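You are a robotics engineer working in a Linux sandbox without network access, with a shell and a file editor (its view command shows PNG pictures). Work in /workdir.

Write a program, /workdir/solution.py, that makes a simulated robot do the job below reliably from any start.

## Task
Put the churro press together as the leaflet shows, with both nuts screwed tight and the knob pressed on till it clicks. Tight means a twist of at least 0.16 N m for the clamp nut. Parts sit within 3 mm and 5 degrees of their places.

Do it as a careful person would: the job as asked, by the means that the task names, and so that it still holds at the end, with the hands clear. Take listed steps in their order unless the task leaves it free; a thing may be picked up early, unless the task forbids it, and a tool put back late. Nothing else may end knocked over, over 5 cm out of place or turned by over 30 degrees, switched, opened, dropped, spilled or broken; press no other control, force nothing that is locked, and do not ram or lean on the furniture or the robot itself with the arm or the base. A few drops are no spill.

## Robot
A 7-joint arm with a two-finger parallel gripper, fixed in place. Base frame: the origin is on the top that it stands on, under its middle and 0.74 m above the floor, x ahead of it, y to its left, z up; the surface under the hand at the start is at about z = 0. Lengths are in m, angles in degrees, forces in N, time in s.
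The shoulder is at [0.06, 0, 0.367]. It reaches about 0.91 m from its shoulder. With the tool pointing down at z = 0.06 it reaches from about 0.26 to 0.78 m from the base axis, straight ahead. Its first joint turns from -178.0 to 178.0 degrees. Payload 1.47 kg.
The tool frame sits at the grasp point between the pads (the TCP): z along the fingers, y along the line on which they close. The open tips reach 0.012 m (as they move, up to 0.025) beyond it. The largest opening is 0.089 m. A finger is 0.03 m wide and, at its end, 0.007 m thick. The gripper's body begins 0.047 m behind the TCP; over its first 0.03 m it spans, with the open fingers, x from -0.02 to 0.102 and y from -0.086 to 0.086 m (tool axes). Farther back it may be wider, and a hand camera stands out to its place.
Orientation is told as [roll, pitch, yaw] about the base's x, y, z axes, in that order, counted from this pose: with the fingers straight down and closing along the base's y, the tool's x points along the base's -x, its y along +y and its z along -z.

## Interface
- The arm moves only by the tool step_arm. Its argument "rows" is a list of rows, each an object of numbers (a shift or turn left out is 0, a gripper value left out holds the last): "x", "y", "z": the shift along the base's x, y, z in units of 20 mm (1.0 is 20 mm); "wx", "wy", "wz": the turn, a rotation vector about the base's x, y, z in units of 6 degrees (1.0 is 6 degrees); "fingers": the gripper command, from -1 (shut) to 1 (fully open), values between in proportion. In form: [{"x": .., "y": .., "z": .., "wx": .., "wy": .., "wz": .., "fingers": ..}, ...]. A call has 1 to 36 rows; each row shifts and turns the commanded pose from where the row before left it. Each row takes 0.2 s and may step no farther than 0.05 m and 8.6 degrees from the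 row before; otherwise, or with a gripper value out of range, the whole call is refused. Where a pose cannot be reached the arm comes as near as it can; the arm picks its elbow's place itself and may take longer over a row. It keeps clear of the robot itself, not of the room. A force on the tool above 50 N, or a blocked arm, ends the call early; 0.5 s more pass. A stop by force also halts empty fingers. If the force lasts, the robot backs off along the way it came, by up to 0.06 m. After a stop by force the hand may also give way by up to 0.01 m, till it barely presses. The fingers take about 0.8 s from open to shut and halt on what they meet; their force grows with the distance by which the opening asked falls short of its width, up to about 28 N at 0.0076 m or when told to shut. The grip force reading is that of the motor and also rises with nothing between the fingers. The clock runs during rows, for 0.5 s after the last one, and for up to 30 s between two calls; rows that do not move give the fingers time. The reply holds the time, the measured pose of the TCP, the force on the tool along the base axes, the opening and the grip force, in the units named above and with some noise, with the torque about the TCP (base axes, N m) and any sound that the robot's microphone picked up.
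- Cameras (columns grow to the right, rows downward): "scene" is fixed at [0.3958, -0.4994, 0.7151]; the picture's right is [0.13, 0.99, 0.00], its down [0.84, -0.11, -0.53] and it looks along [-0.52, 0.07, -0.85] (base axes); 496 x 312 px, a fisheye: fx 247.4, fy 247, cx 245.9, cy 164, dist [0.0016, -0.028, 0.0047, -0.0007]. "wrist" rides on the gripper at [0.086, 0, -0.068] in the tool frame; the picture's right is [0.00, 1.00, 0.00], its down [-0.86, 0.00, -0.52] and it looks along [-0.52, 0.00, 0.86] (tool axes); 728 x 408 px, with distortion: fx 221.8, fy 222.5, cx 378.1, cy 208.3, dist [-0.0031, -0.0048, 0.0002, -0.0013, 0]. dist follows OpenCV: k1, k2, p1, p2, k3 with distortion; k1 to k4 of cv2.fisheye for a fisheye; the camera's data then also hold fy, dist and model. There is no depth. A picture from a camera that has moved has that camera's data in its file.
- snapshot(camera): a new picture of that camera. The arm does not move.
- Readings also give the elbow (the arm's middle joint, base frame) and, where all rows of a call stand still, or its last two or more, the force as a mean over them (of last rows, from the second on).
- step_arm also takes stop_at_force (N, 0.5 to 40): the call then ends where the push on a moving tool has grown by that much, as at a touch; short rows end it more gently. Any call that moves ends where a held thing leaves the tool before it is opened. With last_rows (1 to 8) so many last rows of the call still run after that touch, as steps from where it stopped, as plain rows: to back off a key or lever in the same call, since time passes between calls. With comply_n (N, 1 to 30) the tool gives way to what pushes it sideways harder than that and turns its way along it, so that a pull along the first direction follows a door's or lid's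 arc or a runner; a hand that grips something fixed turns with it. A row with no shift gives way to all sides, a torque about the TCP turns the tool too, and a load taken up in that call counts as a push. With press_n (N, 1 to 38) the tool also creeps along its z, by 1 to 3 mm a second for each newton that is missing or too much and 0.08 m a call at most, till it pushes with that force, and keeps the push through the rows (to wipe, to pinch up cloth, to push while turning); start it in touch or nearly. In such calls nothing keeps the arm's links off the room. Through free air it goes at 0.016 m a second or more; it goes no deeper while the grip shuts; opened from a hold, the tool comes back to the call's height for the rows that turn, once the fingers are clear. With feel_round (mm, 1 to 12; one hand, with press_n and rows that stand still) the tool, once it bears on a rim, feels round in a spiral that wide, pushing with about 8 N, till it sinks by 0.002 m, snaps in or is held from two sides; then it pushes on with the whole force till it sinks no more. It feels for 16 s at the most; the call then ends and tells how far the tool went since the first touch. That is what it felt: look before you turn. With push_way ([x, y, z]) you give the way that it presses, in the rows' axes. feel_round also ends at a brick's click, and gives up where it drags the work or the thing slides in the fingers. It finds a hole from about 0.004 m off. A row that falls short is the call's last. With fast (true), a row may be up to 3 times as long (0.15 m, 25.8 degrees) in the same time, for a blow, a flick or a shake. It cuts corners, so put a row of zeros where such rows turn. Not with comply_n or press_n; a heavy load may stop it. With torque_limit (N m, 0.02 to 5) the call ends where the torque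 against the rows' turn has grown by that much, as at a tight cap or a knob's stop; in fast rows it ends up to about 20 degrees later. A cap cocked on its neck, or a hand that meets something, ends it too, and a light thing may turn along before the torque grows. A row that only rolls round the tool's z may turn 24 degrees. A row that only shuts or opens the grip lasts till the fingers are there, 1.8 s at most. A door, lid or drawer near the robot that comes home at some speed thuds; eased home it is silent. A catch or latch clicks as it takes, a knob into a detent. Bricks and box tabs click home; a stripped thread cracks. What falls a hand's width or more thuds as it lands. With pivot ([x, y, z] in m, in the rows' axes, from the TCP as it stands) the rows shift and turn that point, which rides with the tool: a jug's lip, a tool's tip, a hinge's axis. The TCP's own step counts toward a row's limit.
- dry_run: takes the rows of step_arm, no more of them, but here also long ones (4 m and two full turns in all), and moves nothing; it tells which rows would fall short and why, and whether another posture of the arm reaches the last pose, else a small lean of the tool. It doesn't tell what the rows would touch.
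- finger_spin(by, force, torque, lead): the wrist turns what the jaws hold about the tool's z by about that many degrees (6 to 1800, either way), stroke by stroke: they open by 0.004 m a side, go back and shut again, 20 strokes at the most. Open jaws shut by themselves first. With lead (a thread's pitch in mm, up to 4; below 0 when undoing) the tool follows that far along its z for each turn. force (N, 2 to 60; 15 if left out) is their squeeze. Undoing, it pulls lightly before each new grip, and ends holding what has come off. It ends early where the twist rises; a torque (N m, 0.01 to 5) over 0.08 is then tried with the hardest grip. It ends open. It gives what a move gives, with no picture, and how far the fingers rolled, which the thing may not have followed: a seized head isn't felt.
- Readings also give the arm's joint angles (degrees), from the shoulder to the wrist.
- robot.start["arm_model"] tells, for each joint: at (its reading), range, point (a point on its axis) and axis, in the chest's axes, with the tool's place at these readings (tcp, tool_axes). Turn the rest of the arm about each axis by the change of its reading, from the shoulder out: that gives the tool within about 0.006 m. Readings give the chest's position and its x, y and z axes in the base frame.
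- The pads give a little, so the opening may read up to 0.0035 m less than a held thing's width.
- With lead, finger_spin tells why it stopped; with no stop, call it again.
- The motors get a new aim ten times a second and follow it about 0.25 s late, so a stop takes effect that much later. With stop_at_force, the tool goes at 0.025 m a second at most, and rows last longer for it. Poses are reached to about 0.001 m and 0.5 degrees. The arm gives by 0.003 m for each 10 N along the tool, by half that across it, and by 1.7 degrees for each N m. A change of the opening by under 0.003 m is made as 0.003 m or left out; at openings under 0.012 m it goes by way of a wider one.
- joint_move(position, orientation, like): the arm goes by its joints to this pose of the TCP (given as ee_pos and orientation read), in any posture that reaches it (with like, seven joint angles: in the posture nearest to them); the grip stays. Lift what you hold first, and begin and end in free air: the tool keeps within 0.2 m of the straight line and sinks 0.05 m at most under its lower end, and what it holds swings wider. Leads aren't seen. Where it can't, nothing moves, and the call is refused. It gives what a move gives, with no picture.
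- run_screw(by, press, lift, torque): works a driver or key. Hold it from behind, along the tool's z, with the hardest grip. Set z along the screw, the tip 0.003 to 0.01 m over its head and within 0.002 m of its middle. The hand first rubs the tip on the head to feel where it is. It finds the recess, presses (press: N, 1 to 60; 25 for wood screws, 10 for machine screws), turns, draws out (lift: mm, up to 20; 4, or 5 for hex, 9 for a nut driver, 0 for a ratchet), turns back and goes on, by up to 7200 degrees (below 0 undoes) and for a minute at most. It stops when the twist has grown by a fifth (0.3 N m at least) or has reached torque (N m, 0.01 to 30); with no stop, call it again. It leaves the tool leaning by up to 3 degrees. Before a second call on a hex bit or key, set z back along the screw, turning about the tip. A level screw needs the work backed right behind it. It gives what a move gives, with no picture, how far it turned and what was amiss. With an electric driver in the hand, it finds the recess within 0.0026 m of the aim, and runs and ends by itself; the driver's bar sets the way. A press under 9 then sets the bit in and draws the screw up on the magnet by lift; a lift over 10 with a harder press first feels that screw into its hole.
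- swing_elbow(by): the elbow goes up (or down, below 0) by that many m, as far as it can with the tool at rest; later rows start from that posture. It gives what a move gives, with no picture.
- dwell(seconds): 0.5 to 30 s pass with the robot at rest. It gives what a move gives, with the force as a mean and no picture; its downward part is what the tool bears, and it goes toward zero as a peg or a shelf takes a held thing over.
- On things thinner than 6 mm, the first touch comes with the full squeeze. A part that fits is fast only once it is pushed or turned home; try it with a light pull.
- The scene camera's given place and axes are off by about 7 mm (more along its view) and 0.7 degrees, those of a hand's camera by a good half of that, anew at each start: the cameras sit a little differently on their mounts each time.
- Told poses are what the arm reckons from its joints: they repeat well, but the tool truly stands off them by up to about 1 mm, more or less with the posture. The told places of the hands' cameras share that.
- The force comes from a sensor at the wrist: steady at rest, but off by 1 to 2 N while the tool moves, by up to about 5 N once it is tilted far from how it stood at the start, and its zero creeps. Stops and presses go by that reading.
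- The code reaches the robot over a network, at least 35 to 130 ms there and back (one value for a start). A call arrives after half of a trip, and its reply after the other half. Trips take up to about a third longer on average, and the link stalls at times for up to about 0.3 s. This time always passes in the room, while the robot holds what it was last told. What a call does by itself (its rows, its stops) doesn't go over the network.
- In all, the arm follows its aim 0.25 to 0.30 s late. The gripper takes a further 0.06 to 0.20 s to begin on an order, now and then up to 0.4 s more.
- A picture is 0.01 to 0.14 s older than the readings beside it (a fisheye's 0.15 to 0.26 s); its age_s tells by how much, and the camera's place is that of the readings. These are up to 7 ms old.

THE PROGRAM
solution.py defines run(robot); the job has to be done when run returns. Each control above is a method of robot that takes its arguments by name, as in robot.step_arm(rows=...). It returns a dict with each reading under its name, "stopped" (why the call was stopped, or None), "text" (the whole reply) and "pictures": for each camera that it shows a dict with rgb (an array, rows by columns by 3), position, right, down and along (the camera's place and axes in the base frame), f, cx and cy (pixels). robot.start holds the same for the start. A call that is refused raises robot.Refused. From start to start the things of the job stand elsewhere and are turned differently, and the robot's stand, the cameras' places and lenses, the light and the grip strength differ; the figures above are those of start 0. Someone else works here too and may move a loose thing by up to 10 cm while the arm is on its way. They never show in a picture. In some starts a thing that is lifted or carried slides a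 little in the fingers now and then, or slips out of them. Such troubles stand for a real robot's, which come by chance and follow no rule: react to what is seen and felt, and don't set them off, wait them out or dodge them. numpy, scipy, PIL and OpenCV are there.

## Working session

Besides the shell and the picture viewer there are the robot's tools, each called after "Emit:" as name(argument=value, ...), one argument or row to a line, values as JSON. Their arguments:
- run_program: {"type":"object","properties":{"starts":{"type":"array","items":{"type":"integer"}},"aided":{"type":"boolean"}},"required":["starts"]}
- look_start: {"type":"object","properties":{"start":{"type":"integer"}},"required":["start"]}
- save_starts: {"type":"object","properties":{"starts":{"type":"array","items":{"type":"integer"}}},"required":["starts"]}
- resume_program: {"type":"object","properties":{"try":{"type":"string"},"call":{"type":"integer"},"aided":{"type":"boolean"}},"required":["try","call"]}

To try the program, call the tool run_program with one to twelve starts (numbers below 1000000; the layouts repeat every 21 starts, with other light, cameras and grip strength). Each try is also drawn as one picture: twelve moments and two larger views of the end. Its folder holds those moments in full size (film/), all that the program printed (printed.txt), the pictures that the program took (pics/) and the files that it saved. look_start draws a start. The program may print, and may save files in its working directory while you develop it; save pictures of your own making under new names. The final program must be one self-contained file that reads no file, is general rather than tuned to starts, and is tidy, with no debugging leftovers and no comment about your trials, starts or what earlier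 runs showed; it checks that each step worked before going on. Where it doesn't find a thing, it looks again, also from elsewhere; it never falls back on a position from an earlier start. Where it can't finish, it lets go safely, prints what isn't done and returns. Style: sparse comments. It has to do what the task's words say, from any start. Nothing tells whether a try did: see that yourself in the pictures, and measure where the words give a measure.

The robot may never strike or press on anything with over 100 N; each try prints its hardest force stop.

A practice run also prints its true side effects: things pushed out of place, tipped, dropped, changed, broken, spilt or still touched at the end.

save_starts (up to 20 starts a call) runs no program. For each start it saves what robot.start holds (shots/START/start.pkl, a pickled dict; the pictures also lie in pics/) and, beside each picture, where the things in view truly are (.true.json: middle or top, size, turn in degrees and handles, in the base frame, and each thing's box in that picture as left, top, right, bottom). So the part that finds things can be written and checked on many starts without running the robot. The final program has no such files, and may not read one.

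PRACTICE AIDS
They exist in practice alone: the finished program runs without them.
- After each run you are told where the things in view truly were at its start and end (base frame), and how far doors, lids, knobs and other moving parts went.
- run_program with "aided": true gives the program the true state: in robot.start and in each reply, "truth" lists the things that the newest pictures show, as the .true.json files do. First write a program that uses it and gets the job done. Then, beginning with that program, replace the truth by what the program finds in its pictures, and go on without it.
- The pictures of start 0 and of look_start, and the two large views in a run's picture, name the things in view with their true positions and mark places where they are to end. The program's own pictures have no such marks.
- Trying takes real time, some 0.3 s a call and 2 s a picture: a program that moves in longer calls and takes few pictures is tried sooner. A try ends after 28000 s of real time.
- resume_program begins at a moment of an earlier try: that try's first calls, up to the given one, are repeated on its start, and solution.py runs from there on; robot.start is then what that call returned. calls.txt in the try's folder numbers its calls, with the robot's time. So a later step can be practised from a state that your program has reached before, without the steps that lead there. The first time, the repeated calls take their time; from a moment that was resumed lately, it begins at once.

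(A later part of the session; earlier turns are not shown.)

```bash
cd /workdir; cat src/f_plan.py src/e_table.py
```

```text
# ---------------------------------------------------------------- choosing grips and ways

Grip = namedtuple('Grip', 'at facing width tip spare fits')  # fits: good for putting the part in
Grasp = namedtuple('Grasp', 'hand grip direct')
TIPS = {'holder': 0.025, 'nozzle': 0.025, 'ring': 0.002, 'barrel': 0.083, 'plunger': 0.126, 'nut': 0.003,
        'collar': 0.002, 'knob': 0.014}
WAISTS = {'pan': 0.009, 'holder': 0.031, 'nozzle': 0.033, 'barrel': 0.07, 'plunger': 0.06, 'nut': 0.0095,
          'collar': 0.006, 'knob': 0.022}
LEANS = (0, 10, 20, 30, 38, 46, 54)
HEIGHTS = (0.1, 0.16, 0.22, 0.28, 0.33, 0.38, 0.43, 0.48)
ENDS, ALL_ROUND = np.radians([0, 180]), np.radians(np.arange(0, 360, 15))


def width_of(name):
    return 2 * ROD_RADIUS if name == 'plunger' else 2 * shape(name).half[1]


def grips(name, facings=ALL_ROUND):
    if name == 'pan':
        return ([Grip((0, y), a, 0.003, 0.007, 0.018, True) for y in (-0.0265, 0.0265) for a in ENDS]
                + [Grip((x, 0), a + np.pi / 2, 0.003, 0.006, 0.018, False) for x in (-0.0435, 0.0435) for a in ENDS]
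                + [Grip((x, 0), a, 0.056, 0.003, 0.012, False) for x in (-0.02, 0, 0.02) for a in ENDS])
    along = np.linspace(-0.07, 0.07, 7)
    if name == 'plate':
        return ([Grip((0, y), a, 0.0083, 0.002, 0.016, True) for y in (-0.0228, 0.0228) for a in ENDS]
                + [Grip((x, 0), a, 0.054, 0.002, 0.011, False) for x in along for a in ENDS])
    if name == 'bar':
        return [Grip((x, 0), a, 0.036, 0.002, 0.012, abs(x) < 0.001) for x in along for a in ENDS]
    return [Grip((0, 0), a, width_of(name), TIPS[kind(name)], 0.012, True) for a in facings]


def grips_as_it_lies(name, pose):
    """A level frame, and in it the grips. A toppled part is taken at its waist."""
    radial = ALL_ROUND + to_polar(pose)[0] - yaw_of(pose)
    if upright(pose):
        return pose, grips(name, radial)
    x, y, z = apply(pose, UP * WAISTS[kind(name)])
    spots, facings = ((-0.028, 0.028), ENDS) if shape(name).long else ([0], radial if tilt_of(pose) > 3 else ENDS)
    spare = 0.012 if tilt_of(pose) > 3 else 0.018
    ground = BASE_TOP * (apply(pose, shape(name).points)[:, 2].min() > ON_STAND / 2)
    return flat(x, y, yaw_of(pose), ground), [Grip((along, 0), a, width_of(name), z - ground - 0.009, spare, False)
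                                              for along in spots for a in facings]


def hand_for(grip, lean=0.0, roll=0.0):
    """The tool pose in the grip's frame. A leaning finger takes the part with its lower corner."""
    axes = about_z(grip.facing) @ rotation([roll, 0, 0]) @ rotation([0, lean, 0]) @ DOWN
    aside = np.interp(abs(lean), [0, 0.26, 0.79], [0, 0.008, 0.013])
    low = (0.015 - aside) * abs(np.sin(lean)) + (grip.width / 2 + 0.012) * abs(np.sin(roll))
    height = max(grip.tip, 0.002 + low)
    tip = np.array([*grip.at, height]) - np.sign(lean) * aside * axes[:, 0]
    return frame(tip - tip_reach(grip.width) * axes[:, 2], axes)


def backed(hand, by=0.06):
    return hand @ frame([0, 0, -by])


def lowest_of(spheres):
    return (spheres[:, 2] - spheres[:, 3]).min()


def room(hand, opening, obstacles, also=(), load=None):
    """By how much the arm stands clear of the obstacles, beyond a margin; also is only for the hand's body."""
    arm = posture(hand)
    if arm is None or abs(arm.joints[6]) > 162:
        return -1.0
    fingers, body = placed(hand, finger_spheres(round(opening, 3))), placed(hand, HAND_SPHERES)
    gaps = [clearance(fingers, obstacles) - 0.002, clearance(body, obstacles + list(also)) - 0.006,
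            clearance(arm.spheres, obstacles + MOUNT[:1]) - 0.008, clearance(np.vstack([fingers, body]), MOUNT) - 0.012,
            lowest_of(body) - 0.006, lowest_of(arm.spheres) - 0.015]
    if load is not None:
        gaps.append(clearance(placed(hand, load), obstacles + MOUNT) - 0.002)
    return min(gaps)


def folded(hand):
    """Whether the pose is so near the base that the elbow is at its stop, or a leaning hand cannot back off."""
    if hand[2, 2] > -0.85:
        back = posture(backed(hand))
        if back is None or clearance(back.spheres[1:5], MOUNT) < 0.045:
            return True
    return posture(hand).joints[3] > 177


def wrings(poses):
    """Whether the wrist passes straight while the hand leans sideways; the elbow strays there."""
    bends = [plan.joints[5] if plan else 0 for plan in map(posture, poses)]
    return any(abs(to_polar(pose)[4]) > 0.05 and (abs(bend) < 12 or bend * before < 0)
               for pose, bend, before in zip(poses, bends, bends[:1] + bends))


def wrung(hand):
    return wrings([raised(hand, up) for up in np.arange(0, 0.3 - hand[2, 3], 0.03)])


def discomfort(hand, margin, roll=0):
    return (0.015 - min(margin, 0.015)) / 0.005 + 10 * (margin < 0) + ((posture(hand).joints[6] - roll) / 150) ** 2


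def settings(name, pose, hand, opening):
    """Tool poses, turned about the closing line, that set the part down; the more upright, the earlier."""
    held, found = inverse(hand) @ pose, []
    for angle in [0] if upright(pose) else np.radians(np.arange(-120, 121, 4)):
        axes = rotation(hand[:3, 1] * angle) @ hand[:3, :3]
        if upright(frame([0], axes) @ held):
            axes = rotation(swing(axes @ held[:3, 2], UP)) @ axes
        turned = frame([0], axes)
        foot = apply(turned @ held, shape(name).points)[:, 2].min()
        fall = max(0, foot - lowest_of(placed(turned, finger_spheres(round(opening, 3)))),
                   foot + 0.008 - lowest_of(placed(turned, HAND_SPHERES)))
        wrist = fall - foot - WRIST_BACK * axes[2, 2] - WRIST_ASIDE * np.hypot(*axes[:2, 2])
        if wrist > 0.075 and fall < 0.012:
            found.append((tilt_of(turned @ held) / 0.1 + fall / 0.004, raised(turned, fall - foot)))
    return sorted(found, key=lambda item: item[0])


def grasps(name, pose, obstacles):
    """The ways to take a part that lies at the pose, the best first."""
    found, itself = [], columns_of(name, pose)
    level, choices = grips_as_it_lies(name, pose)
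    rolls = (0, 6, 11) if shape(name).long and upright(pose) else (0,)
    for effort, lean, roll in sorted((lean / 12 + roll / 2, lean, roll) for lean in LEANS for roll in rolls):
        if found and min(cost for cost, _ in found) < 4 + effort:
            break
        for grip, a, b in product(choices, {lean, -lean}, {roll, -roll}):
            if grip.width * roll > 0.41:
                continue
            hand, opening = level @ hand_for(grip, *np.radians([a, b])), grip.width + grip.spare
            margin = room(hand, opening, obstacles, itself)
            if margin > -0.006 and not folded(hand):
                margin = min(margin, room(backed(hand), opening, obstacles))
                direct = grip.fits and not effort
                outcomes = [(0, hand)] if upright(pose) else settings(name, pose, hand, grip.width)
                if margin > -0.006 and outcomes:
                    detour = 0 if direct else 4 + effort + abs(grip.at[0]) / 0.04 + 2 * outcomes[0][0]
                    found.append((discomfort(hand, margin) + detour + 12 * wrung(hand), Grasp(hand, grip, direct)))
    return [grasp for _, grasp in sorted(found, key=lambda item: item[0])]


def way_into_open(name, pose, table, last):
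    """The level shift that takes a part farthest from other things without its running into one; unlike the last."""
    body, obstacles = placed(pose, shape(name).spheres), table.obstacles(but=name) + MOUNT
    least = [min(clearance(body, [one]), 0.004) - 0.002 for one in obstacles]

    def merit(shift):
        track = np.vstack([body + [*shift * s, 0] for s in (0.25, 0.5, 0.75, 1)])
        squeeze = min(0, *(clearance(track, [one]) - limit for one, limit in zip(obstacles, least)))
        end = body + [*shift, 0]
        space = min(clearance(end, obstacles), -outside(end[:, :2], table.top).max() - 0.04, 0.05)
        return space + 5 * squeeze - np.linalg.norm(shift) / 10 - 0.04 * max(0, unit(shift) @ unit(last)) ** 2

    return max((about_z(angle) @ [length, 0, 0] for angle in ALL_ROUND for length in (0.05, 0.08, 0.11)), key=merit)


def rolls(name, pose):
    return 0.5 < tilt_of(pose) < 2.6 and not shape(name).long


def touch_points(name, pose, shift):
    """Efforts and points from which fingertips can draw a part: behind one that rolls, else on its top."""
    part, ahead = shape(name), unit(shift)
    if rolls(name, pose):
        across = pose[:3, 1] * (pose[:3, 1] @ ahead)
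        return [(2 * rank + abs(z - WAISTS[kind(name)]) / 0.04, apply(pose, UP * z) + UP * radius - across * back)
                for _, _, z, radius in part.spheres
                for rank, back in enumerate((radius + 0.008, 0.75 * radius, 0.5 * radius))]
    middle = np.r_[part.middle(pose)[:2], apply(pose, part.points)[:, 2].max()]
    along = np.array([-0.7, -0.4, 0.4, 0.7] if part.long else [0]) * part.half[0]
    return [(abs(x) / 0.04 + 3 * y, middle + about_z(yaw_of(pose))[:, 0] * x + ahead * part.half[1] * y)
            for x in along for y in (0, 0.6)]


def pressings(name, pose, shift, obstacles):
    """Poses with the shut fingertips at a part, from which the hand can drag it; the best first."""
    found, points = [], touch_points(name, pose, shift)
    leans = {(a * lean, b * lean) for lean in LEANS for a, b in ((1, 0), (-1, 0), (0, 1), (0, -1))}
    for facing, lean in product(ALL_ROUND, leans):
        turned = frame([0], about_z(facing) @ rotation(np.radians([*lean, 0])) @ DOWN)
        tips = placed(turned, finger_spheres(0))
        touching = np.r_[tips[tips[:, 2] - tips[:, 3] < lowest_of(tips) + 0.001, :2].mean(axis=0), lowest_of(tips)]
        for effort, point in points:
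            hand = shifted(turned, point - touching)
            end = shifted(hand, shift - UP * rolls(name, pose) * point[2] / 2)
            margin = room(hand, 0, obstacles)
            if margin > -0.003 and not folded(hand):
                margin = min(margin, room(backed(hand), 0, obstacles), room(end, 0, obstacles))
                if margin > -0.003:
                    found.append((discomfort(hand, margin) + np.hypot(*lean) / 12 + effort + 12 * wrung(hand), hand))
    return [hand for _, hand in sorted(found, key=lambda item: item[0])]


def crossing_room(hand, opening, obstacles, load):
    spheres = [HAND_SPHERES, finger_spheres(round(opening, 3))] + ([] if load is None else [load])
    spheres, arm = placed(hand, np.vstack(spheres)), posture(hand)
    if arm is None:
        return -1.0
    return min(clearance(spheres, obstacles + MOUNT), clearance(arm.spheres, obstacles), lowest_of(spheres) - 0.025)


def way(start, end, opening, obstacles, load=None, lowest=0.0):
    """The lowest route on which arm and load stay well clear, else the clearest; None if none is clear."""
    best, steep = (-0.004, None), max(start[2, 2], end[2, 2]) > -0.55
    for inside, erect in ((1.0, steep), (1.0, True), (0.45, True), (0.33, True)):
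        for height in HEIGHTS:
            if height > max(end[2, 3] - 0.05, lowest):
                legs = route(start, end, height, inside, erect)
                margin = min([crossing_room(pose, opening, obstacles, load) for pose in legs[1]] + [1])
                if wrings(legs[0][-1:] + legs[1]):
                    margin = min(margin, 0)
                if margin > 0.02:
                    return legs
                if margin > best[0] + 0.002:
                    best = margin, legs
    return best[1]


def kept_low(start, across, opening, obstacles, load):
    """The same crossing, but rising only where it must."""
    def at(pose, height):
        return raised(pose, min(height - pose[2, 3], 0))

    def clear(pose):
        return crossing_room(pose, opening, obstacles, load) > 0.025 and not folded(pose)

    poses, height, track = [], start[2, 3], [raised(start, HEIGHTS[-1])] + across
    for here, ahead in zip(track, across):
        before = height
        while height < ahead[2, 3] and not (clear(at(here, height)) and clear(at(ahead, height))):
            height += 0.03
        if height > before:
            foot = poses[-1] if poses else start
            top = raised(foot, min(height, ahead[2, 3]) - foot[2, 3])
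            if posture(top) is None:
                return None
            poses += [foot] + between(foot, top, 0.04) + [top]
        poses.append(at(ahead, height))
    return poses + between(poses[-1], across[-1], 0.04)


def way_out(hand, opening, load, table):
    """The shortest level shift after which the load can rise past the robot's mount and the press."""
    obstacles, overhead = table.obstacles(), MOUNT + all_columns(table.fitted)
    choices = [(0.0, np.zeros(3))]
    for length, angle in product(np.arange(0, 0.1, 0.01), np.radians(np.arange(0, 360, 20))):
        shift = about_z(angle) @ [length, 0, 0]
        if clearance(placed(raised(shifted(hand, shift), 0.05), load), overhead) > 0.008:
            margin = min(room(shifted(hand, shift * s), opening, obstacles, load=load) for s in (0.5, 1))
            if not length or margin > 0:
                return shift
            choices.append((1 + margin, shift))
    return max(choices, key=lambda choice: choice[0])[1]


def resting_places(name, held, setting, start, opening, table):
    """Free spots near the start for the setting, from which the part can be taken again from above."""
    part, obstacles = shape(name), table.obstacles(but=name)
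    setting = shifted(setting, -part.middle(setting @ held)[:2])
    leaning, may_topple = setting[2, 2] > -0.97, not upright(setting @ held)
    pointing = np.arctan2(setting[1, 2], setting[0, 2]) if leaning else to_polar(start)[0]
    spots = [from_polar(a, r, 0) for a in np.radians(np.arange(-100, 101, 5)) for r in np.arange(0.28, 0.68, 0.03)]
    spots.sort(key=lambda spot: gap(spot, start))
    for space, spot in product((0.06, 0.025), spots):
        if outside(spot[:2, 3], table.top) > -0.06 - space:
            continue
        if may_topple and space > 0.05 and room(spot @ frame([space, 0, -0.05]), opening, obstacles) < 0:
            continue
        for turn in [0] if setting[2, 2] > -0.7 else np.radians([0, 20, -20, 40, -40, 70, -70]):
            hand = flat(*spot[:2, 3], to_polar(spot)[0] - pointing + turn) @ setting
            body = placed(hand @ held, part.spheres)
            if outside(body[:, :2], table.top).max() > -0.07 or clearance(body, obstacles + MOUNT) < space:
                continue
            place = flat(*spot[:2, 3], yaw_of(hand @ held))
            again = (place @ hand_for(grip) for grip in grips(name) if grip.fits)
            if (all(room(pose, opening, obstacles) > min(0.01, lowest_of(placed(pose, HAND_SPHERES)) - 0.0065)
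                    for pose in (hand, backed(hand), raised(hand, 0.06)))
                    and not (folded(hand) or wrung(hand))
                    and any(room(other, opening, obstacles) > 0.012 for other in again)):
                yield hand
                break

# ---------------------------------------------------------------- what lies where

LOOSE = ['pan', 'bar', 'plate', 'holder', 'nozzle', 'knob', 'ring', 'collar', 'barrel', 'plunger',
         'first nut', 'second nut']
LEAFLET_DEPTH, LEAFLET_TOP, LEAFLET_LEAN = 0.193, 0.265, 0.15
IN_REST, ON_STAND = 0.004, 0.011  # how high the nozzle hangs in its rest, and a part lies on or against the stand
SURE, THIN_RIMS = 0.42, {'barrel': 0.2, 'rest': 0.12}  # the least scores of a match
MOUNT_CORNERS = np.array([[x, y, z] for x in (-0.14, 0.14) for y in (-0.13, 0.21) for z in (0.07, 0.1)])


def sure(name):
    return THIN_RIMS.get(name, SURE)


def columns_of(name, pose):
    if name == 'leaflet':
        return [column(pose, (0.217, (LEAFLET_DEPTH - back) / 2), LEAFLET_TOP * min(1, (back + 0.02) / LEAFLET_LEAN),
                       at=(0, (LEAFLET_DEPTH + back) / 2)) for back in np.arange(0, LEAFLET_LEAN, 0.02)]
    if upright(pose):
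        bottom = pose[2, 3] if pose[2, 3] > 0.05 else -1.0
        return [column(pose, solid.half, pose[2, 3] + solid.top, solid.corner, (solid.at, 0), bottom)
                for solid in sorted(shape(name).solids, reverse=True)]
    level = flat(0, 0, yaw_of(pose))
    hulls = [apply(inverse(level) @ pose, hull) for hull in shape(name).hulls]
    return [column(level, np.ptp(hull[:, :2], axis=0) / 2, hull[:, 2].max(), at=hull[:, :2].mean(axis=0))
            for hull in hulls]


def all_columns(things, but=None):
    return [one for name, pose in things.items() if name != but for one in columns_of(name, pose)]


def near(pose, reach):
    return lambda points: np.linalg.norm(points - pose[:2, 3], axis=-1) < reach


def turned_like(name, pose, other):
    """The same place of an upright part, turned as nearly like the other pose as its shape allows."""
    turn = wrap(2 * (yaw_of(pose) - yaw_of(other))) / 2 * shape(name).long
    return flat(*pose[:2, 3], yaw_of(other) + turn, other[2, 3] * upright(other))


def overturned(view, name, pose, before):
    """Whether the pan or a nut shows its underside; where a slanted view cannot tell, the earlier finding stands."""
    if name == 'pan' and contrast(view, PAN_MOUTH, pose) < 3.5:
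        return True
    if view.hand[2, 2] > -0.99:
        return kind(name) in ('pan', 'nut') and tilt_of(before) > 3
    return kind(name) == 'nut' and contrast(view, NUT_BOSS, pose) > 2.8


class Table:
    """The table top, the wall behind it and the things that stand on it."""

    def __init__(self):
        self.top = None
        self.wall = []
        self.things = {}
        self.fitted = {}
        self.false_leads = []

    def obstacles(self, but=None, wall_back=0.0):
        walls = [[*wall[:4], wall[4] - wall_back, *wall[5:]] for wall in self.wall]
        return walls + all_columns({**self.things, **self.fitted}, but)

    def on_stand(self, name, pose):
        base = columns_of('stand', self.things['stand'])[0]
        return outside(apply(pose, shape(name).points)[:, :2], base).min() < -0.004

    def askew(self, name):
        """Whether a part that looks upright lies on the stand, where it may well lean."""
        return upright(self.things[name]) and self.on_stand(name, self.things[name])

    def map(self, views, middle, reach):
        blind = [MOUNT_CORNERS]
        if 'leaflet' in self.things:
            corners = [[x, y, z] for x in (-0.215, 0.215)
                       for y, z in ((-0.004, 0), (LEAFLET_DEPTH, 0), (LEAFLET_LEAN, LEAFLET_TOP + 0.008))]
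            blind.append(apply(self.things['leaflet'], corners))
        if 'stand' in self.things:
            blind += [apply(self.things['stand'], post) for post in shape('stand').hulls[1:]]
        blind += [apply(pose, hull) for name, pose in self.fitted.items() for hull in shape(name).hulls]
        return Map(views, middle, reach, blind)

    def doubt(self, name):
        """Counts a vain try at the part's spot; after three the spot is ruled out."""
        self.false_leads.append((name, frame(shape(name).middle(self.things[name]))))

    def doubts(self, name, points):
        return sum(near(spot, 0.03)(points) for other, spot in self.false_leads if other == name)

    def forget_doubts(self):
        """Gives the spots that were ruled out another chance; False if there are none."""
        leads, self.false_leads = self.false_leads, []
        return bool(leads)

    def room_for(self, name, also_on=None):
        """Tells for points whether the part's middle could be there."""
        def allowed(points):
            free = (outside(points, self.top) < -0.01) & near(frame(SHOULDER), 0.92)(points)
            for other, pose in self.things.items():
                if other not in (name, also_on) and {name, other} != {'rest', 'nozzle'}:
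                    free &= outside(points, columns_of(other, pose)[0]) > 0.6 * shape(name).half[1]
            for foot in (pillar(flat(0, 0), 0.125, 0), column(flat(-0.2, 0.04), (0.32, 0.15), 0)):
                free &= outside(points, foot) > 0.01
            return free & (self.doubts(name, points) < 3)
        return allowed

    def find_room(self, views):
        whole = Map(views, (0.45, 0), 0.95)
        share, seen = whole.layer('wood', 0)
        wood = cv2.morphologyEx(np.uint8(share > 0.55), cv2.MORPH_OPEN, np.ones((11, 11)))
        _, labels, stats, _ = cv2.connectedComponentsWithStats(wood)
        if len(stats) < 2:
            raise Failed('the table is not in view')
        points = whole.grid[labels == 1 + stats[1:, cv2.CC_STAT_AREA].argmax()]
        middle, size, degrees = cv2.minAreaRect(np.float32(points))
        top = flat(*middle, np.radians(degrees))
        self.top = column(top, np.array(size) / 2, 0)

        # The leaflet leans at one side of the table, with the wall behind it.
        pale = whole.layer('pale', 0)[0] * (outside(whole.grid, self.top) < -0.02)
        patch = cv2.blur(np.float32(pale), (61, 61))
        spot = apply(inverse(top), [*whole.grid[np.unravel_index(patch.argmax(), patch.shape)], 0])
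        across = int(size[1] < size[0])
        back = top @ flat(0, 0, across * np.pi / 2 + (spot[across] < 0) * np.pi) @ flat(size[across] / 2, 0, -np.pi / 2)
        self.wall = [column(back, (2, 0.5), 2, at=(0, 0.495))]
        along = np.linspace(-0.206, 0.206, 41)
        probes = np.array([[x, y, 0] for y in (0.008, -0.008) for x in along]
                          + [[x, 0.006, 0] for x in np.r_[0.215:0.28:0.01, -0.215:-0.28:-0.01]])
        signs = np.r_[np.ones(41), -np.ones(len(probes) - 41)]
        covered = (0.5 - share) * seen.clip(0, 1)
        spot_x = apply(inverse(back) @ top, spot)[0]
        choices = [back @ flat(spot_x + x, y - LEAFLET_DEPTH, turn) for x in np.arange(-0.26, 0.26, 0.005)
                   for y in np.arange(-0.06, 0.03, 0.005) for turn in np.radians(np.arange(-4, 4.1, 2))]
        cells = (np.array([apply(pose, probes)[:, :2] for pose in choices]) - whole.corner) / CELL
        self.things['leaflet'] = choices[(sample(covered, cells) @ signs).argmax()]

    def find(self, views, names):
        """Looks for these things afresh; gives the names of those that it did not find."""
        area, missing = self.map(views, (0.42, 0), 0.85), []
        for name in names:
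            self.things.pop(name, None)
        for name in names:
            score, pose = area.find(name, self.room_for(name))
            if score > sure(name):
                self.things[name] = pose
            else:
                missing.append(name)
        return missing

    def toppled(self, views, name, spot):
        """How well the part matches at the spot, and its pose if it lies toppled there."""
        part, allowed = shape(name), self.room_for(name, 'stand')
        area, close = self.map(views, spot, 0.045 + part.height), near(frame(spot), 0.03 + part.height / 2)
        for lift in (0.0, ON_STAND):
            score, pose = area.study(name, lambda at: close(at) & allowed(at), lift)
            if not self.on_stand(name, pose):
                break
        return score, None if upright(pose) or score < 0.52 else pose

    def find_again(self, views, name, middle=(0.42, 0), reach=0.85):
        """Looks for a part that has moved and may have toppled; True if it is found."""
        self.things.pop(name, None)
        area, results = self.map(views, middle, reach), []
        score, pose = area.find(name, self.room_for(name))
        if score > sure(name):
            self.things[name] = pose
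        if len(shape(name).tilts) > 1 and (score < SURE or name == 'plunger'):  # its disc shows however it lies
            patches = area.layer(shape(name).flank, 0.015)[0] * self.room_for(name, 'stand')(area.grid)
            patches = cv2.GaussianBlur(patches, (0, 0), 0.6 * shape(name).half[0] / CELL)
            while len(results) < 5 and patches.max() > 0.3:
                spot = area.grid[np.unravel_index(patches.argmax(), patches.shape)]
                patches[near(frame(spot), 0.06)(area.grid)] = 0
                results.append(self.toppled(views, name, spot))
            pose = max(results, key=lambda result: result[0], default=(0, None))[1]
            if pose is not None:
                self.things[name] = pose
        if name not in self.things:
            area = self.map(views, self.things['stand'][:2, 3], 0.3)
            score, pose = area.find(name, self.room_for(name, 'stand'), ON_STAND)
            if score > 0.8 * sure(name) and self.on_stand(name, pose):
                self.things[name] = pose
        return name in self.things

    def refresh(self, views):
        """Follows the upright loose things that these views show."""
        for name in LOOSE:
            pose = self.things.get(name)
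            if pose is None or not upright(pose) or self.askew(name):
                continue
            if min(gap(view.hand, pose) for view in views) > 0.3:
                continue
            area = self.map(views, pose[:2, 3], 0.14 + shape(name).half[0])
            if area.covers(name, pose) > 0.85:
                here, there = area.find(name, near(pose, 0.012)), area.find(name, self.room_for(name))
                score, found = there if there[0] > here[0] + 0.2 else here
                if score > 1.2 * sure(name):
                    self.things[name] = turned_like(name, found, pose)

    def locate_upright(self, view, name):
        part, pose = shape(name), self.things[name]
        pose = pose if upright(pose) else flat(*part.middle(pose)[:2], yaw_of(pose))
        score, found = self.map([view], pose[:2, 3], 0.04 + part.half[0]).find(name, near(pose, 0.02), pose[2, 3])
        if score < sure(name) * (0.6 if self.askew(name) else 1):
            return None, 0.0
        fits = []
        for guess in (pose, turned_like(name, found, pose)):
            guess = best_placed(view, part.edges, around(guess, 0.008))
            if name == 'nozzle':
                lifted = fit([view], part.edges, guess, [0.005, 0.005, 0.005, 0, 0, 0], reaches=(4, 3, 2))[0]
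                guess = flat(*lifted[:2, 3], heading(pose), IN_REST * (lifted[2, 3] > IN_REST / 2))
            fits.append(fit([view], part.edges, guess, [0.005, 0.005, 0, 0, 0, 0.06 * part.long], reaches=(4, 3, 2, 1.5)))
        return max(fits, key=lambda result: result[1])

    def locate(self, views, name):
        """The exact pose of a thing from close by, or None if it is not about where it was."""
        part, before = shape(name), self.things[name]
        pose, share = self.locate_upright(views[-1], name)
        if share < 0.88 and len(part.tilts) > 1:
            lying = self.toppled(views, name, part.middle(before)[:2])[1]
            if lying is not None:
                return lying @ flat(0, 0, yaw_of(lying) - yaw_of(before)) if tilt_of(lying) > 3 else lying
        if share < 0.35:
            return before if pose is not None and self.askew(name) else None
        if overturned(views[-1], name, pose, before):
            return part.resting(pose[:2, 3], yaw_of(pose), np.pi)
        return pose

    def gripped(self, view, name, grasp):
        """The pose of a part that the fingers have closed on and centred; None for a long one not seen there."""
        closing = grasp.hand[:3, 1]
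        pose = shifted(self.things[name], closing * (closing @ (view.hand[:3, 3] - grasp.hand[:3, 3])))
        if not upright(pose) or self.askew(name):
            return pose
        found, share = fit([view], shape(name).edges, pose, [0.0004, 0.002, 0.0015, 0, 0, 0.03 * shape(name).long],
                           flat(*pose[:2, 3], yaw_of(grasp.hand)), reaches=(4, 3, 2, 1.5))
        return found if share > 0.3 else None if shape(name).long else pose
```

```bash
cd /workdir; cat src/h_job.py src/b_arm.py
```

```text
# ---------------------------------------------------------------- putting the press together

Step = namedtuple('Step', 'name entry seat into')  # heights of the part's foot, and what it goes into or onto
STEPS = [Step('pan', 0.02, 0.0155, 'stand'), Step('plate', 0.245, 0.0755, 'stand'),
         Step('holder', 0.0875, 0.073, 'plate'), Step('nozzle', 0.089, 0.063, 'holder'),
         Step('ring', 0.117, 0.1, 'holder'), Step('barrel', 0.117, 0.108, 'holder'),
         Step('plunger', 0.218, 0.108, 'barrel'), Step('bar', 0.26, 0.218, 'plunger'),
         Step('first nut', 0.245, 0.232, 'stand'), Step('second nut', 0.245, 0.232, 'stand'),
         Step('collar', 0.26, 0.232, 'plunger'), Step('knob', 0.26, 0.248, 'plunger')]
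NUT_POSTS = {'first nut': -POST, 'second nut': POST}
DROPPED_IN = ('nozzle', 'ring')  # the fingers have no room in the holder
HOLDER_RIM, THREAD_START, KNOB_CATCH = 0.117, 0.2405, 0.25
ON_PIN = {'first nut': THREAD_START, 'second nut': THREAD_START, 'knob': KNOB_CATCH}
SLACK = {'plunger': 0.02, 'knob': 0.005}  # how far short of its goal a part counts as in
LEAST_CONTRAST = {'plunger': 5.5, 'nut': 2.5}
NUT_TORQUE, THREAD_PITCH, THREAD_TURN, SPIN = 0.25, 1.5, 1950, 600
TAPS = [np.zeros(2)] + [reach * np.array([np.cos(angle), np.sin(angle)]) for reach, angles in
                        ((0.0016, (0, 180, 60, 240, 120, 300)), (0.003, (0, 180, 45, 225, 135, 315, 90, 270)))
                        for angle in np.radians(angles)]


class Job(Fetcher):
    def place_of(self, step):
        """Where the part belongs, by the stand."""
        return self.stand @ frame([NUT_POSTS.get(step.name, 0), 0, step.seat])

    def aim_of(self, step):
        """Where the part has to enter: by what it goes into, a little towards its place."""
        place = self.place_of(step)
        if step.into != 'stand':
            into = self.table.fitted[step.into][:2, 3]
            place[:2, 3] = into + capped((place[:2, 3] - into) / 2, 0.0006)
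        return place

    def turn_for(self, step):
        """How to turn the held part at its place so that the hand has the most room."""
        place, choices = self.place_of(step), []
        obstacles = self.table.wall + all_columns(self.table.things)
        for turn in np.radians(np.arange(0, 360, 180 if shape(step.name).long else 5)):
            hand = place @ flat(0, 0, turn) @ inverse(self.held)
            margin = min(room(raised(hand, up), self.grip.width + self.grip.spare, obstacles)
                         for up in np.arange(0, 0.28 - step.seat, 0.02))
            if margin > -0.01:
                cramp = max(0, 0.225 - gap(hand, frame(SHOULDER))) / 0.003  # the elbow is at its stop there
                choices.append((discomfort(hand, margin, roll=-75 * (step.name in NUT_POSTS)) + cramp, turn))
        if not choices:
            raise Failed(f'there is no room to put the {step.name} in')
        return min(choices)[1]

    def foot(self):
        return (self.arm.pose @ self.held)[2, 3]

    def hand_at(self, place, foot):
        return frame([*place[:2, 3], foot], place[:3, :3]) @ inverse(self.held)

    def lower(self, place, entry, goal):
        """Lowers the held part at the place, slowly at the entry and the goal, till it meets something."""
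        heights = [self.foot()]
        while heights[-1] > goal - 0.003:
            ahead = min(h for h in heights[-1] - np.array([entry, goal]) if h > -0.004)
            heights.append(heights[-1] - np.clip(ahead - 0.002, 0.0008, 0.004))
        self.arm.follow([self.hand_at(place, z) for z in heights[1:]], stop_at_force=2.5)

    def has_slid(self):
        hidden = self.name == 'plunger' and self.foot() < 0.215
        return not hidden and self.check_held()

    def feel_round(self):
        self.arm.call('step_arm', rows=[{}] * 2, press_n=3, feel_round=3)
        self.arm.aim = self.arm.pose

    def insert(self, place, entry, goal):
        """Brings the part down to the goal height; where it stands on a rim, tries round about."""
        deep_enough = goal + SLACK.get(self.name, min(0.0025, (entry - goal) / 2))
        aim, taps = place, iter(TAPS[1:])
        for attempt in range(len(TAPS) - 1):
            self.lower(aim, entry, goal)
            slid = self.has_slid()
            if self.foot() < deep_enough:
                return
            if not slid and (self.foot() < entry - 0.0025 or attempt % 6 == 4):
                self.feel_round()
                self.has_slid()
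            if self.foot() < entry - 0.0025:
                aim = frame((self.arm.pose @ self.held)[:2, 3], place[:3, :3])
            elif not slid:
                aim = shifted(place, self.arm.aim[:3, :2] @ next(taps))
            self.arm.move(raised(self.arm.aim, 0.003), still=1)
            if self.name in NUT_POSTS and self.arm.reading['ft_force'][2] < -4:  # the thread holds it
                return
            self.arm.move(self.hand_at(aim, self.foot()))
        raise Failed(f'the {self.name} does not go in')

    def put_in(self, step):
        arm, name, turn = self.arm, step.name, flat(0, 0, self.turn_for(step))
        place = self.aim_of(step) @ turn
        self.go(self.hand_at(place, step.entry + 0.025))
        self.check_held()
        arm.move(self.hand_at(place, step.entry + 0.012), 0.004)
        arm.aim = arm.pose
        if name in DROPPED_IN:
            self.lower(place, 1, HOLDER_RIM - apply(inverse(self.held), UP * tip_reach(arm.opening))[2])
        elif name == 'bar':
            self.insert(place, step.entry, POST_TOP + 0.008)
            self.insert(self.place_of(step) @ turn, POST_TOP, step.seat)
        else:
            self.insert(place, step.entry, ON_PIN.get(name, step.seat))
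        self.finish(step)

    def finish(self, step):
        if step.name in NUT_POSTS:
            return self.screw_down(step)
        if step.name == 'knob':
            self.press_on()
        self.arm.lift(0.0005)
        if step.name != 'knob':
            off = (self.place_of(step) - self.arm.pose @ self.held)[:2, 3]
            self.ease(capped(off, 0.0005 if step.name in DROPPED_IN else 0.002))
        if step.name == 'barrel':
            self.centre_holder()
        self.let_go()

    def ease(self, shift):
        return self.arm.move(shifted(self.arm.aim, shift), 0.0006, stop_at_force=2.5)

    def follow_holder(self, view):
        """Notes where the holder has been pushed, with what lies in it."""
        fitted = self.table.fitted
        pose, share = fit([view], HOLDER_LIP, fitted['holder'], [0.0015, 0.0015, 0, 0, 0, 0])
        push = (pose - fitted['holder'])[:2, 3] * (share > 0.3)
        for name in fitted.keys() & {'holder', *DROPPED_IN}:
            fitted[name] = shifted(fitted[name], push)

    def centre_holder(self):
        """Pushes the holder with the barrel towards the stand's middle, so that the plays of the parts do not add up."""
        for _ in range(4):
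            self.follow_holder(self.look())
            offs = np.array([(self.stand - self.table.fitted[name])[:2, 3] for name in ('holder', *DROPPED_IN)])
            if np.linalg.norm(offs, axis=1).max() < 0.0017 or not self.ease(capped(offs.mean(axis=0), 0.0009)):
                break

    def is_down(self, step):
        """Whether the nut is seen nearer its seat than the start of the thread."""
        heights = [raised(self.aim_of(step), up) for up in np.arange(-0.002, 0.014, 0.0005)]
        return best_placed(self.look(), shape(step.name).edges, heights)[2, 3] < (step.seat + THREAD_START) / 2

    def spin(self, by, **options):
        """Turns the nut by strokes; gives how far the fingers rolled."""
        arm = self.arm
        arm.call('finger_spin', by=by, lead=THREAD_PITCH * np.sign(by), **options)
        arm.aim = arm.pose
        if arm.opening < self.grip.width - 0.004:
            arm.brushed, arm.holding = True, arm.grips(shape(self.name).height)  # it may have tipped over in the fingers
            if not arm.holding:
                self.let_go()
            raise Failed(f'the {self.name} came off its post')
        return abs(arm.reading['fingers rolled']) * np.sign(by)

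    def screw_down(self, step):
        """Turns the nut till the twist has risen twice running, with the hand set straight in between."""
        arm, turned, stalls = self.arm, 0, 0
        arm.holding = False
        top, travel = arm.pose[:3, 3], max(self.foot() - step.seat, 0.0)
        for _ in range(12):
            rolled = self.spin(SPIN, force=15, torque=NUT_TORQUE)
            turned += rolled
            stalls = stalls + 1 if 'rose to the torque' in arm.reading['text'] else 0
            cramped = not stalls and rolled < 0.9 * SPIN
            if stalls == 2:
                if turned > THREAD_TURN or self.is_down(step):
                    return
                turned, stalls = max(turned + self.spin(-SPIN, force=25), 0), 0
            self.let_go()
            hand = frame(top - UP * min(turned / 360 * THREAD_PITCH / 1000, travel), about_z(heading(arm.aim)) @ DOWN)
            if cramped:
                self.rise()
                hand = frame(hand[:3, 3], from_polar(*to_polar(hand)[:3])[:3, :3])
                self.go(raised(hand, 0.03))
                self.let_go()
            arm.move(hand, 0.004, stop_at_force=6)
        raise Failed(f'the {step.name} does not screw down')

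    def press_on(self):
        touching = self.arm.pose
        for force in (16, 24, 34):
            self.arm.call('step_arm', rows=[{}] * 10, press_n=force)
            self.arm.aim = self.arm.pose
            if self.arm.clicked:
                return
        self.arm.move(touching, 0.002)
        raise Failed('the knob does not click')

    def verify(self, step, view):
        """Whether the part sits at its place; notes exactly where."""
        if step.into == 'holder':
            self.follow_holder(view)
        part, place, fitted = shape(step.name), self.aim_of(step), self.table.fitted
        edges = ROD_END if step.name == 'plunger' else part.edges
        pose, share = fit([view], edges, best_placed(view, edges, around(place, 0.003)),
                          [0.0015, 0.0015, 0.0005, 0, 0, 0.03 * part.long])
        off = min(gap(pose, place), gap(pose, self.place_of(step)))
        if step.name in DROPPED_IN:  # their edges are hard to tell from the holder's
            there = colour_share(view, part.colour, apply(pose, circle(0.0215, part.height)[:, :3])) > 0.4
        else:
            there = contrast(view, edges, pose) > LEAST_CONTRAST.get(kind(step.name), 3.8)
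        if share < 0.3 or off > 0.004 or not there:
            return False
        fitted[step.name] = pose
        if step.name in ('bar', 'collar'):
            guess = best_placed(view, ROD_END, around(frame([*pose[:2, 3], fitted['plunger'][2, 3]]), 0.0016))
            rod, share = fit([view], ROD_END, guess, [0.001, 0.001, 0, 0, 0, 0])
            fitted['plunger'][:2, 3] = (rod if share > 0.5 else pose)[:2, 3]
        return True

    def sits(self, step):
        """Draws back and looks whether the part sits at its place, if need be from a second side."""
        arm = self.arm
        arm.lift(0.02, 0.007)
        arm.grip(max(arm.opening, 0.06))
        rise = step.seat + 0.06 - self.foot()
        arm.move(raised(arm.aim, rise), 0.02, **({} if rise > 0 else {'stop_at_force': 3}))
        if self.verify(step, self.look()):
            return True
        arm.lift(max(0.0, 0.275 - arm.aim[2, 3]))
        arm.move(arm.aim @ flat(0, 0, -np.sign(arm.reading['joint angles'][6]) * 0.8), still=1)
        return self.verify(step, self.look())

    def regrip(self, step):
        """Closes the fingers anew where a nut or the knob sits on its pin; True if it is there."""
        arm = self.arm
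        place = flat(*self.aim_of(step)[:2, 3], heading(arm.aim), (ON_PIN[step.name] + step.seat) / 2)
        hand = place @ hand_for(self.grip._replace(facing=0))
        self.let_go()
        arm.move(raised(hand, max(arm.aim[2, 3] - hand[2, 3], 0.003)), 0.004)
        if arm.move(hand, 0.004, still=1, stop_at_force=4):
            arm.grip(self.grip.width - 0.012)
            if arm.grips(self.grip.width):
                self.held, arm.holding = inverse(hand) @ place, True
                return True
            self.let_go()
        return False

    def put_away(self):
        """Puts the held part on the table: at a free spot, else straight down; one that sticks in the press stays."""
        arm = self.arm
        arm.aim = arm.pose
        clear = raised(arm.aim, max(0.0, 0.272 - self.foot()))
        if gap(arm.aim, self.stand) > 0.1 or arm.move(clear, 0.005, stop_at_force=6):
            with suppress(Failed):
                self.set_down(lowest=0.3)
            if arm.holding:
                arm.move(raised(arm.aim, -arm.aim[2, 3]), 0.004, stop_at_force=2.5)
        if arm.holding:
            self.let_go()

    def mend(self, step):
        """Gets over a slip or a setback; True if the part then sits at its place."""
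        arm = self.arm
        arm.rest(1)
        if arm.holding:
            self.put_away()
        if step.name in self.table.things:
            self.follow_stand()
            return False
        if self.name != step.name or gap(arm.pose @ self.held, self.place_of(step)) > 0.01:
            return False
        if step.name in ON_PIN:
            if not self.regrip(step):
                return False
            self.finish(step)
        return self.sits(step)

    def fit_part(self, step):
        trouble = None
        for _ in range(7):
            try:
                if trouble and self.mend(step):
                    return
                self.take(step.name)
                self.put_in(step)
                if self.sits(step):
                    return
                self.follow_stand()
                if not self.search(step.name):
                    print(f'The {step.name} was felt to go in and lies nowhere else, but is not seen at its place.')
                    self.table.fitted[step.name] = self.aim_of(step)
                    return
                trouble = Failed(f'the {step.name} does not stay at its place')
            except Lost:
                raise
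            except Failed as failure:
                trouble = failure
            print(f'Setback with the {step.name}: {trouble}.')
        raise trouble

    def leave(self):
        """Ends with the hand empty and clear of the work."""
        with suppress(Exception):
            if self.arm.holding:
                self.put_away()
        with suppress(Exception):
            self.rise()


def run(robot):
    job, steps = Job(robot), list(STEPS)
    try:
        job.get_bearings()
        while steps:
            job.fit_part(steps[0])
            del steps[0]
        print('The churro press is put together.')
    except Exception as failure:
        print(f'Stopped: {failure}. Not fitted: {", ".join(step.name for step in steps)}.')
    job.leave()

# ---------------------------------------------------------------- moving

class Refusal(Failed):
    """The robot did not take a call."""


def rows_along(start, poses):
    rows = []
    for pose in poses:
        shift = (pose[:3, 3] - start[:3, 3]) / 0.02
        turn = np.degrees(rotvec(pose[:3, :3] @ start[:3, :3].T)) / 6
        rows.append(dict(zip(('x', 'y', 'z', 'wx', 'wy', 'wz'), map(float, [*shift, *turn]))))
        start = pose
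    return rows


def between(start, end, step):
    shift, turn = end[:3, 3] - start[:3, 3], rotvec(end[:3, :3] @ start[:3, :3].T)
    count = int(max(np.linalg.norm(shift) / step, np.linalg.norm(turn) / 0.145) + 0.999) or 1
    return [frame(start[:3, 3] + shift * s, rotation(turn * s) @ start[:3, :3])
            for s in np.arange(1, count + 1) / count]


def within_reach(polar):
    """The pose, drawn in or pushed out as far as the arm needs it."""
    polar = np.array(polar)
    polar[1] = max(polar[1], np.interp(polar[2], [0.08, 0.28], [0.0, 0.22]))
    pose = from_polar(*polar)
    while posture(pose) is None and np.linalg.norm(apply(pose, -WRIST_BACK * UP) - SHOULDER) > 0.6 and polar[1] > 0.4:
        polar[1] -= 0.004
        pose = from_polar(*polar)
    return pose


def leg(start, end):
    """Poses round the base from one polar pose to another, with the wrist inside its range."""
    change = end - start
    shift = np.linalg.norm(change[:3] * [max(start[1], end[1]), 1, 1])
    turn = abs(change[0] + change[5]) + np.hypot(*change[3:5])
    count = int(max(shift / 0.042, turn / 0.135, abs(change[5]) / 0.2) + 0.99)
    return [within_reach(start + change * step / count) for step in range(1, count + 1)]


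def route(start, end, height, inside=1.0, erect=False):
    """The poses up to a height, across and down. It turns no farther out than inside, if erect with no lean."""
    a, b = to_polar(start), to_polar(end)
    turning = (0.32 if abs(a[0] - b[0]) > 0.3 else 0, inside)  # the elbow strays in tight turns
    corners = [np.r_[p[0], np.clip(p[1], *radii), max(p[2], height), p[3:5] * lean, p[5]] for p, radii, lean
               in ((a, (0, 1), 1), (a, turning, not erect), (b, turning, not erect), (b, (0, 1), 1))]
    across = [pose for p, q in zip(corners, corners[1:]) for pose in leg(p, q)]
    return leg(a, corners[0]), across, leg(corners[-1], b)[:-1] + [end]


def stages(poses):
    """Cuts a route wherever it has turned so far round the base that the elbow may have strayed."""
    azimuths, first = [to_polar(pose)[0] for pose in poses], 0
    for last, azimuth in enumerate(azimuths):
        limit = 0.12 if abs(azimuths[-1] - azimuth) < 0.002 else 0.4
        if abs(azimuth - azimuths[first]) > limit or last in (first + 13, len(poses) - 1):
            yield poses[first:last + 1]
            first = last + 1


def euler(pose):
    return Rotation.from_matrix(pose[:3, :3] @ np.diag([-1, 1, -1])).as_euler('xyz', degrees=True).tolist()


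class Arm:
    def __init__(self, robot):
        self.robot = robot
        self.reading = robot.start
        self.aim = self.pose
        self.holding = self.clicked = self.brushed = False

    @property
    def pose(self):
        axes = Rotation.from_euler('xyz', self.reading['orientation'], degrees=True).as_matrix()
        return frame(self.reading['ee_pos'], axes @ np.diag([-1, 1, -1]))

    @property
    def opening(self):
        return self.reading['opening']

    @property
    def bumped(self):
        return any(word in (self.reading['stopped'] or '') for word in ('force', 'blocked'))

    def call(self, control, **arguments):
        try:
            self.reading = getattr(self.robot, control)(**arguments)
        except self.robot.Refused as refusal:
            raise Refusal(f'the robot refused a move ({refusal})')
        self.clicked |= any(f'heard: {sound}' in self.reading['text'] for sound in ('snap', 'click'))
        self.brushed |= 'leant on' in self.reading['text']
        if self.holding and 'left the tool' in self.reading['text']:
            self.aim, self.holding = self.pose, False
            raise Failed('the part slipped out of the fingers')

    def follow(self, poses, still=0, **options):
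        """Runs through the poses; False if the arm was stopped or fell short."""
        poses = [step for a, b in zip([self.aim] + poses, poses) for step in between(a, b, 0.049)]
        poses += poses[-1:] * still
        for first in range(0, len(poses), 36):
            batch = poses[first:first + 36]
            self.call('step_arm', rows=rows_along(self.aim, batch), **options)
            self.aim = batch[-1]
            if self.reading['stopped'] or np.linalg.norm(self.pose[:3, 3] - self.aim[:3, 3]) > 0.004:
                self.aim = self.pose
                return False
        return True

    def move(self, pose, step=0.04, **options):
        return self.follow(between(self.aim, pose, step), **options)

    def lift(self, by, step=0.02):
        return self.move(raised(self.aim, by), step)

    def can_follow(self, poses, opening):
        rows = rows_along(self.aim, poses[::-int(len(poses) / 30 + 1)][::-1])
        rows[0]['fingers'] = 2 * opening / FULL_OPEN - 1
        try:
            return 'fall short' not in self.robot.dry_run(rows=rows)['text']
        except self.robot.Refused:
            return False

    def repose(self, pose):
        """Goes by the joints to the pose, with the elbow up."""
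        with suppress(Refusal):
            self.call('joint_move', position=pose[:3, 3].tolist(), orientation=euler(pose),
                      like=posture(pose).joints.tolist())
            self.aim = pose

    @property
    def drift(self):
        """How many degrees the joints are off the planned posture."""
        plan = posture(self.aim)
        return abs(plan.joints - self.reading['joint angles']).max() if plan else 0.0

    def straighten(self):
        """Brings the elbow back up; a large change of posture has to wait till the hand is empty and high."""
        if 12 < self.drift < (35 if self.holding else 60 if self.aim[2, 3] < 0.4 else 360):
            self.repose(self.aim)

    def grip(self, opening):
        self.call('step_arm', rows=[{'fingers': float(np.clip(2 * opening / FULL_OPEN - 1, -1, 1))}])

    def grips(self, width):
        return abs(self.opening - width) < min(0.004, width / 2) and self.reading['finger_force'] > 5

    def rest(self, seconds=0.5):
        self.call('dwell', seconds=seconds)
```

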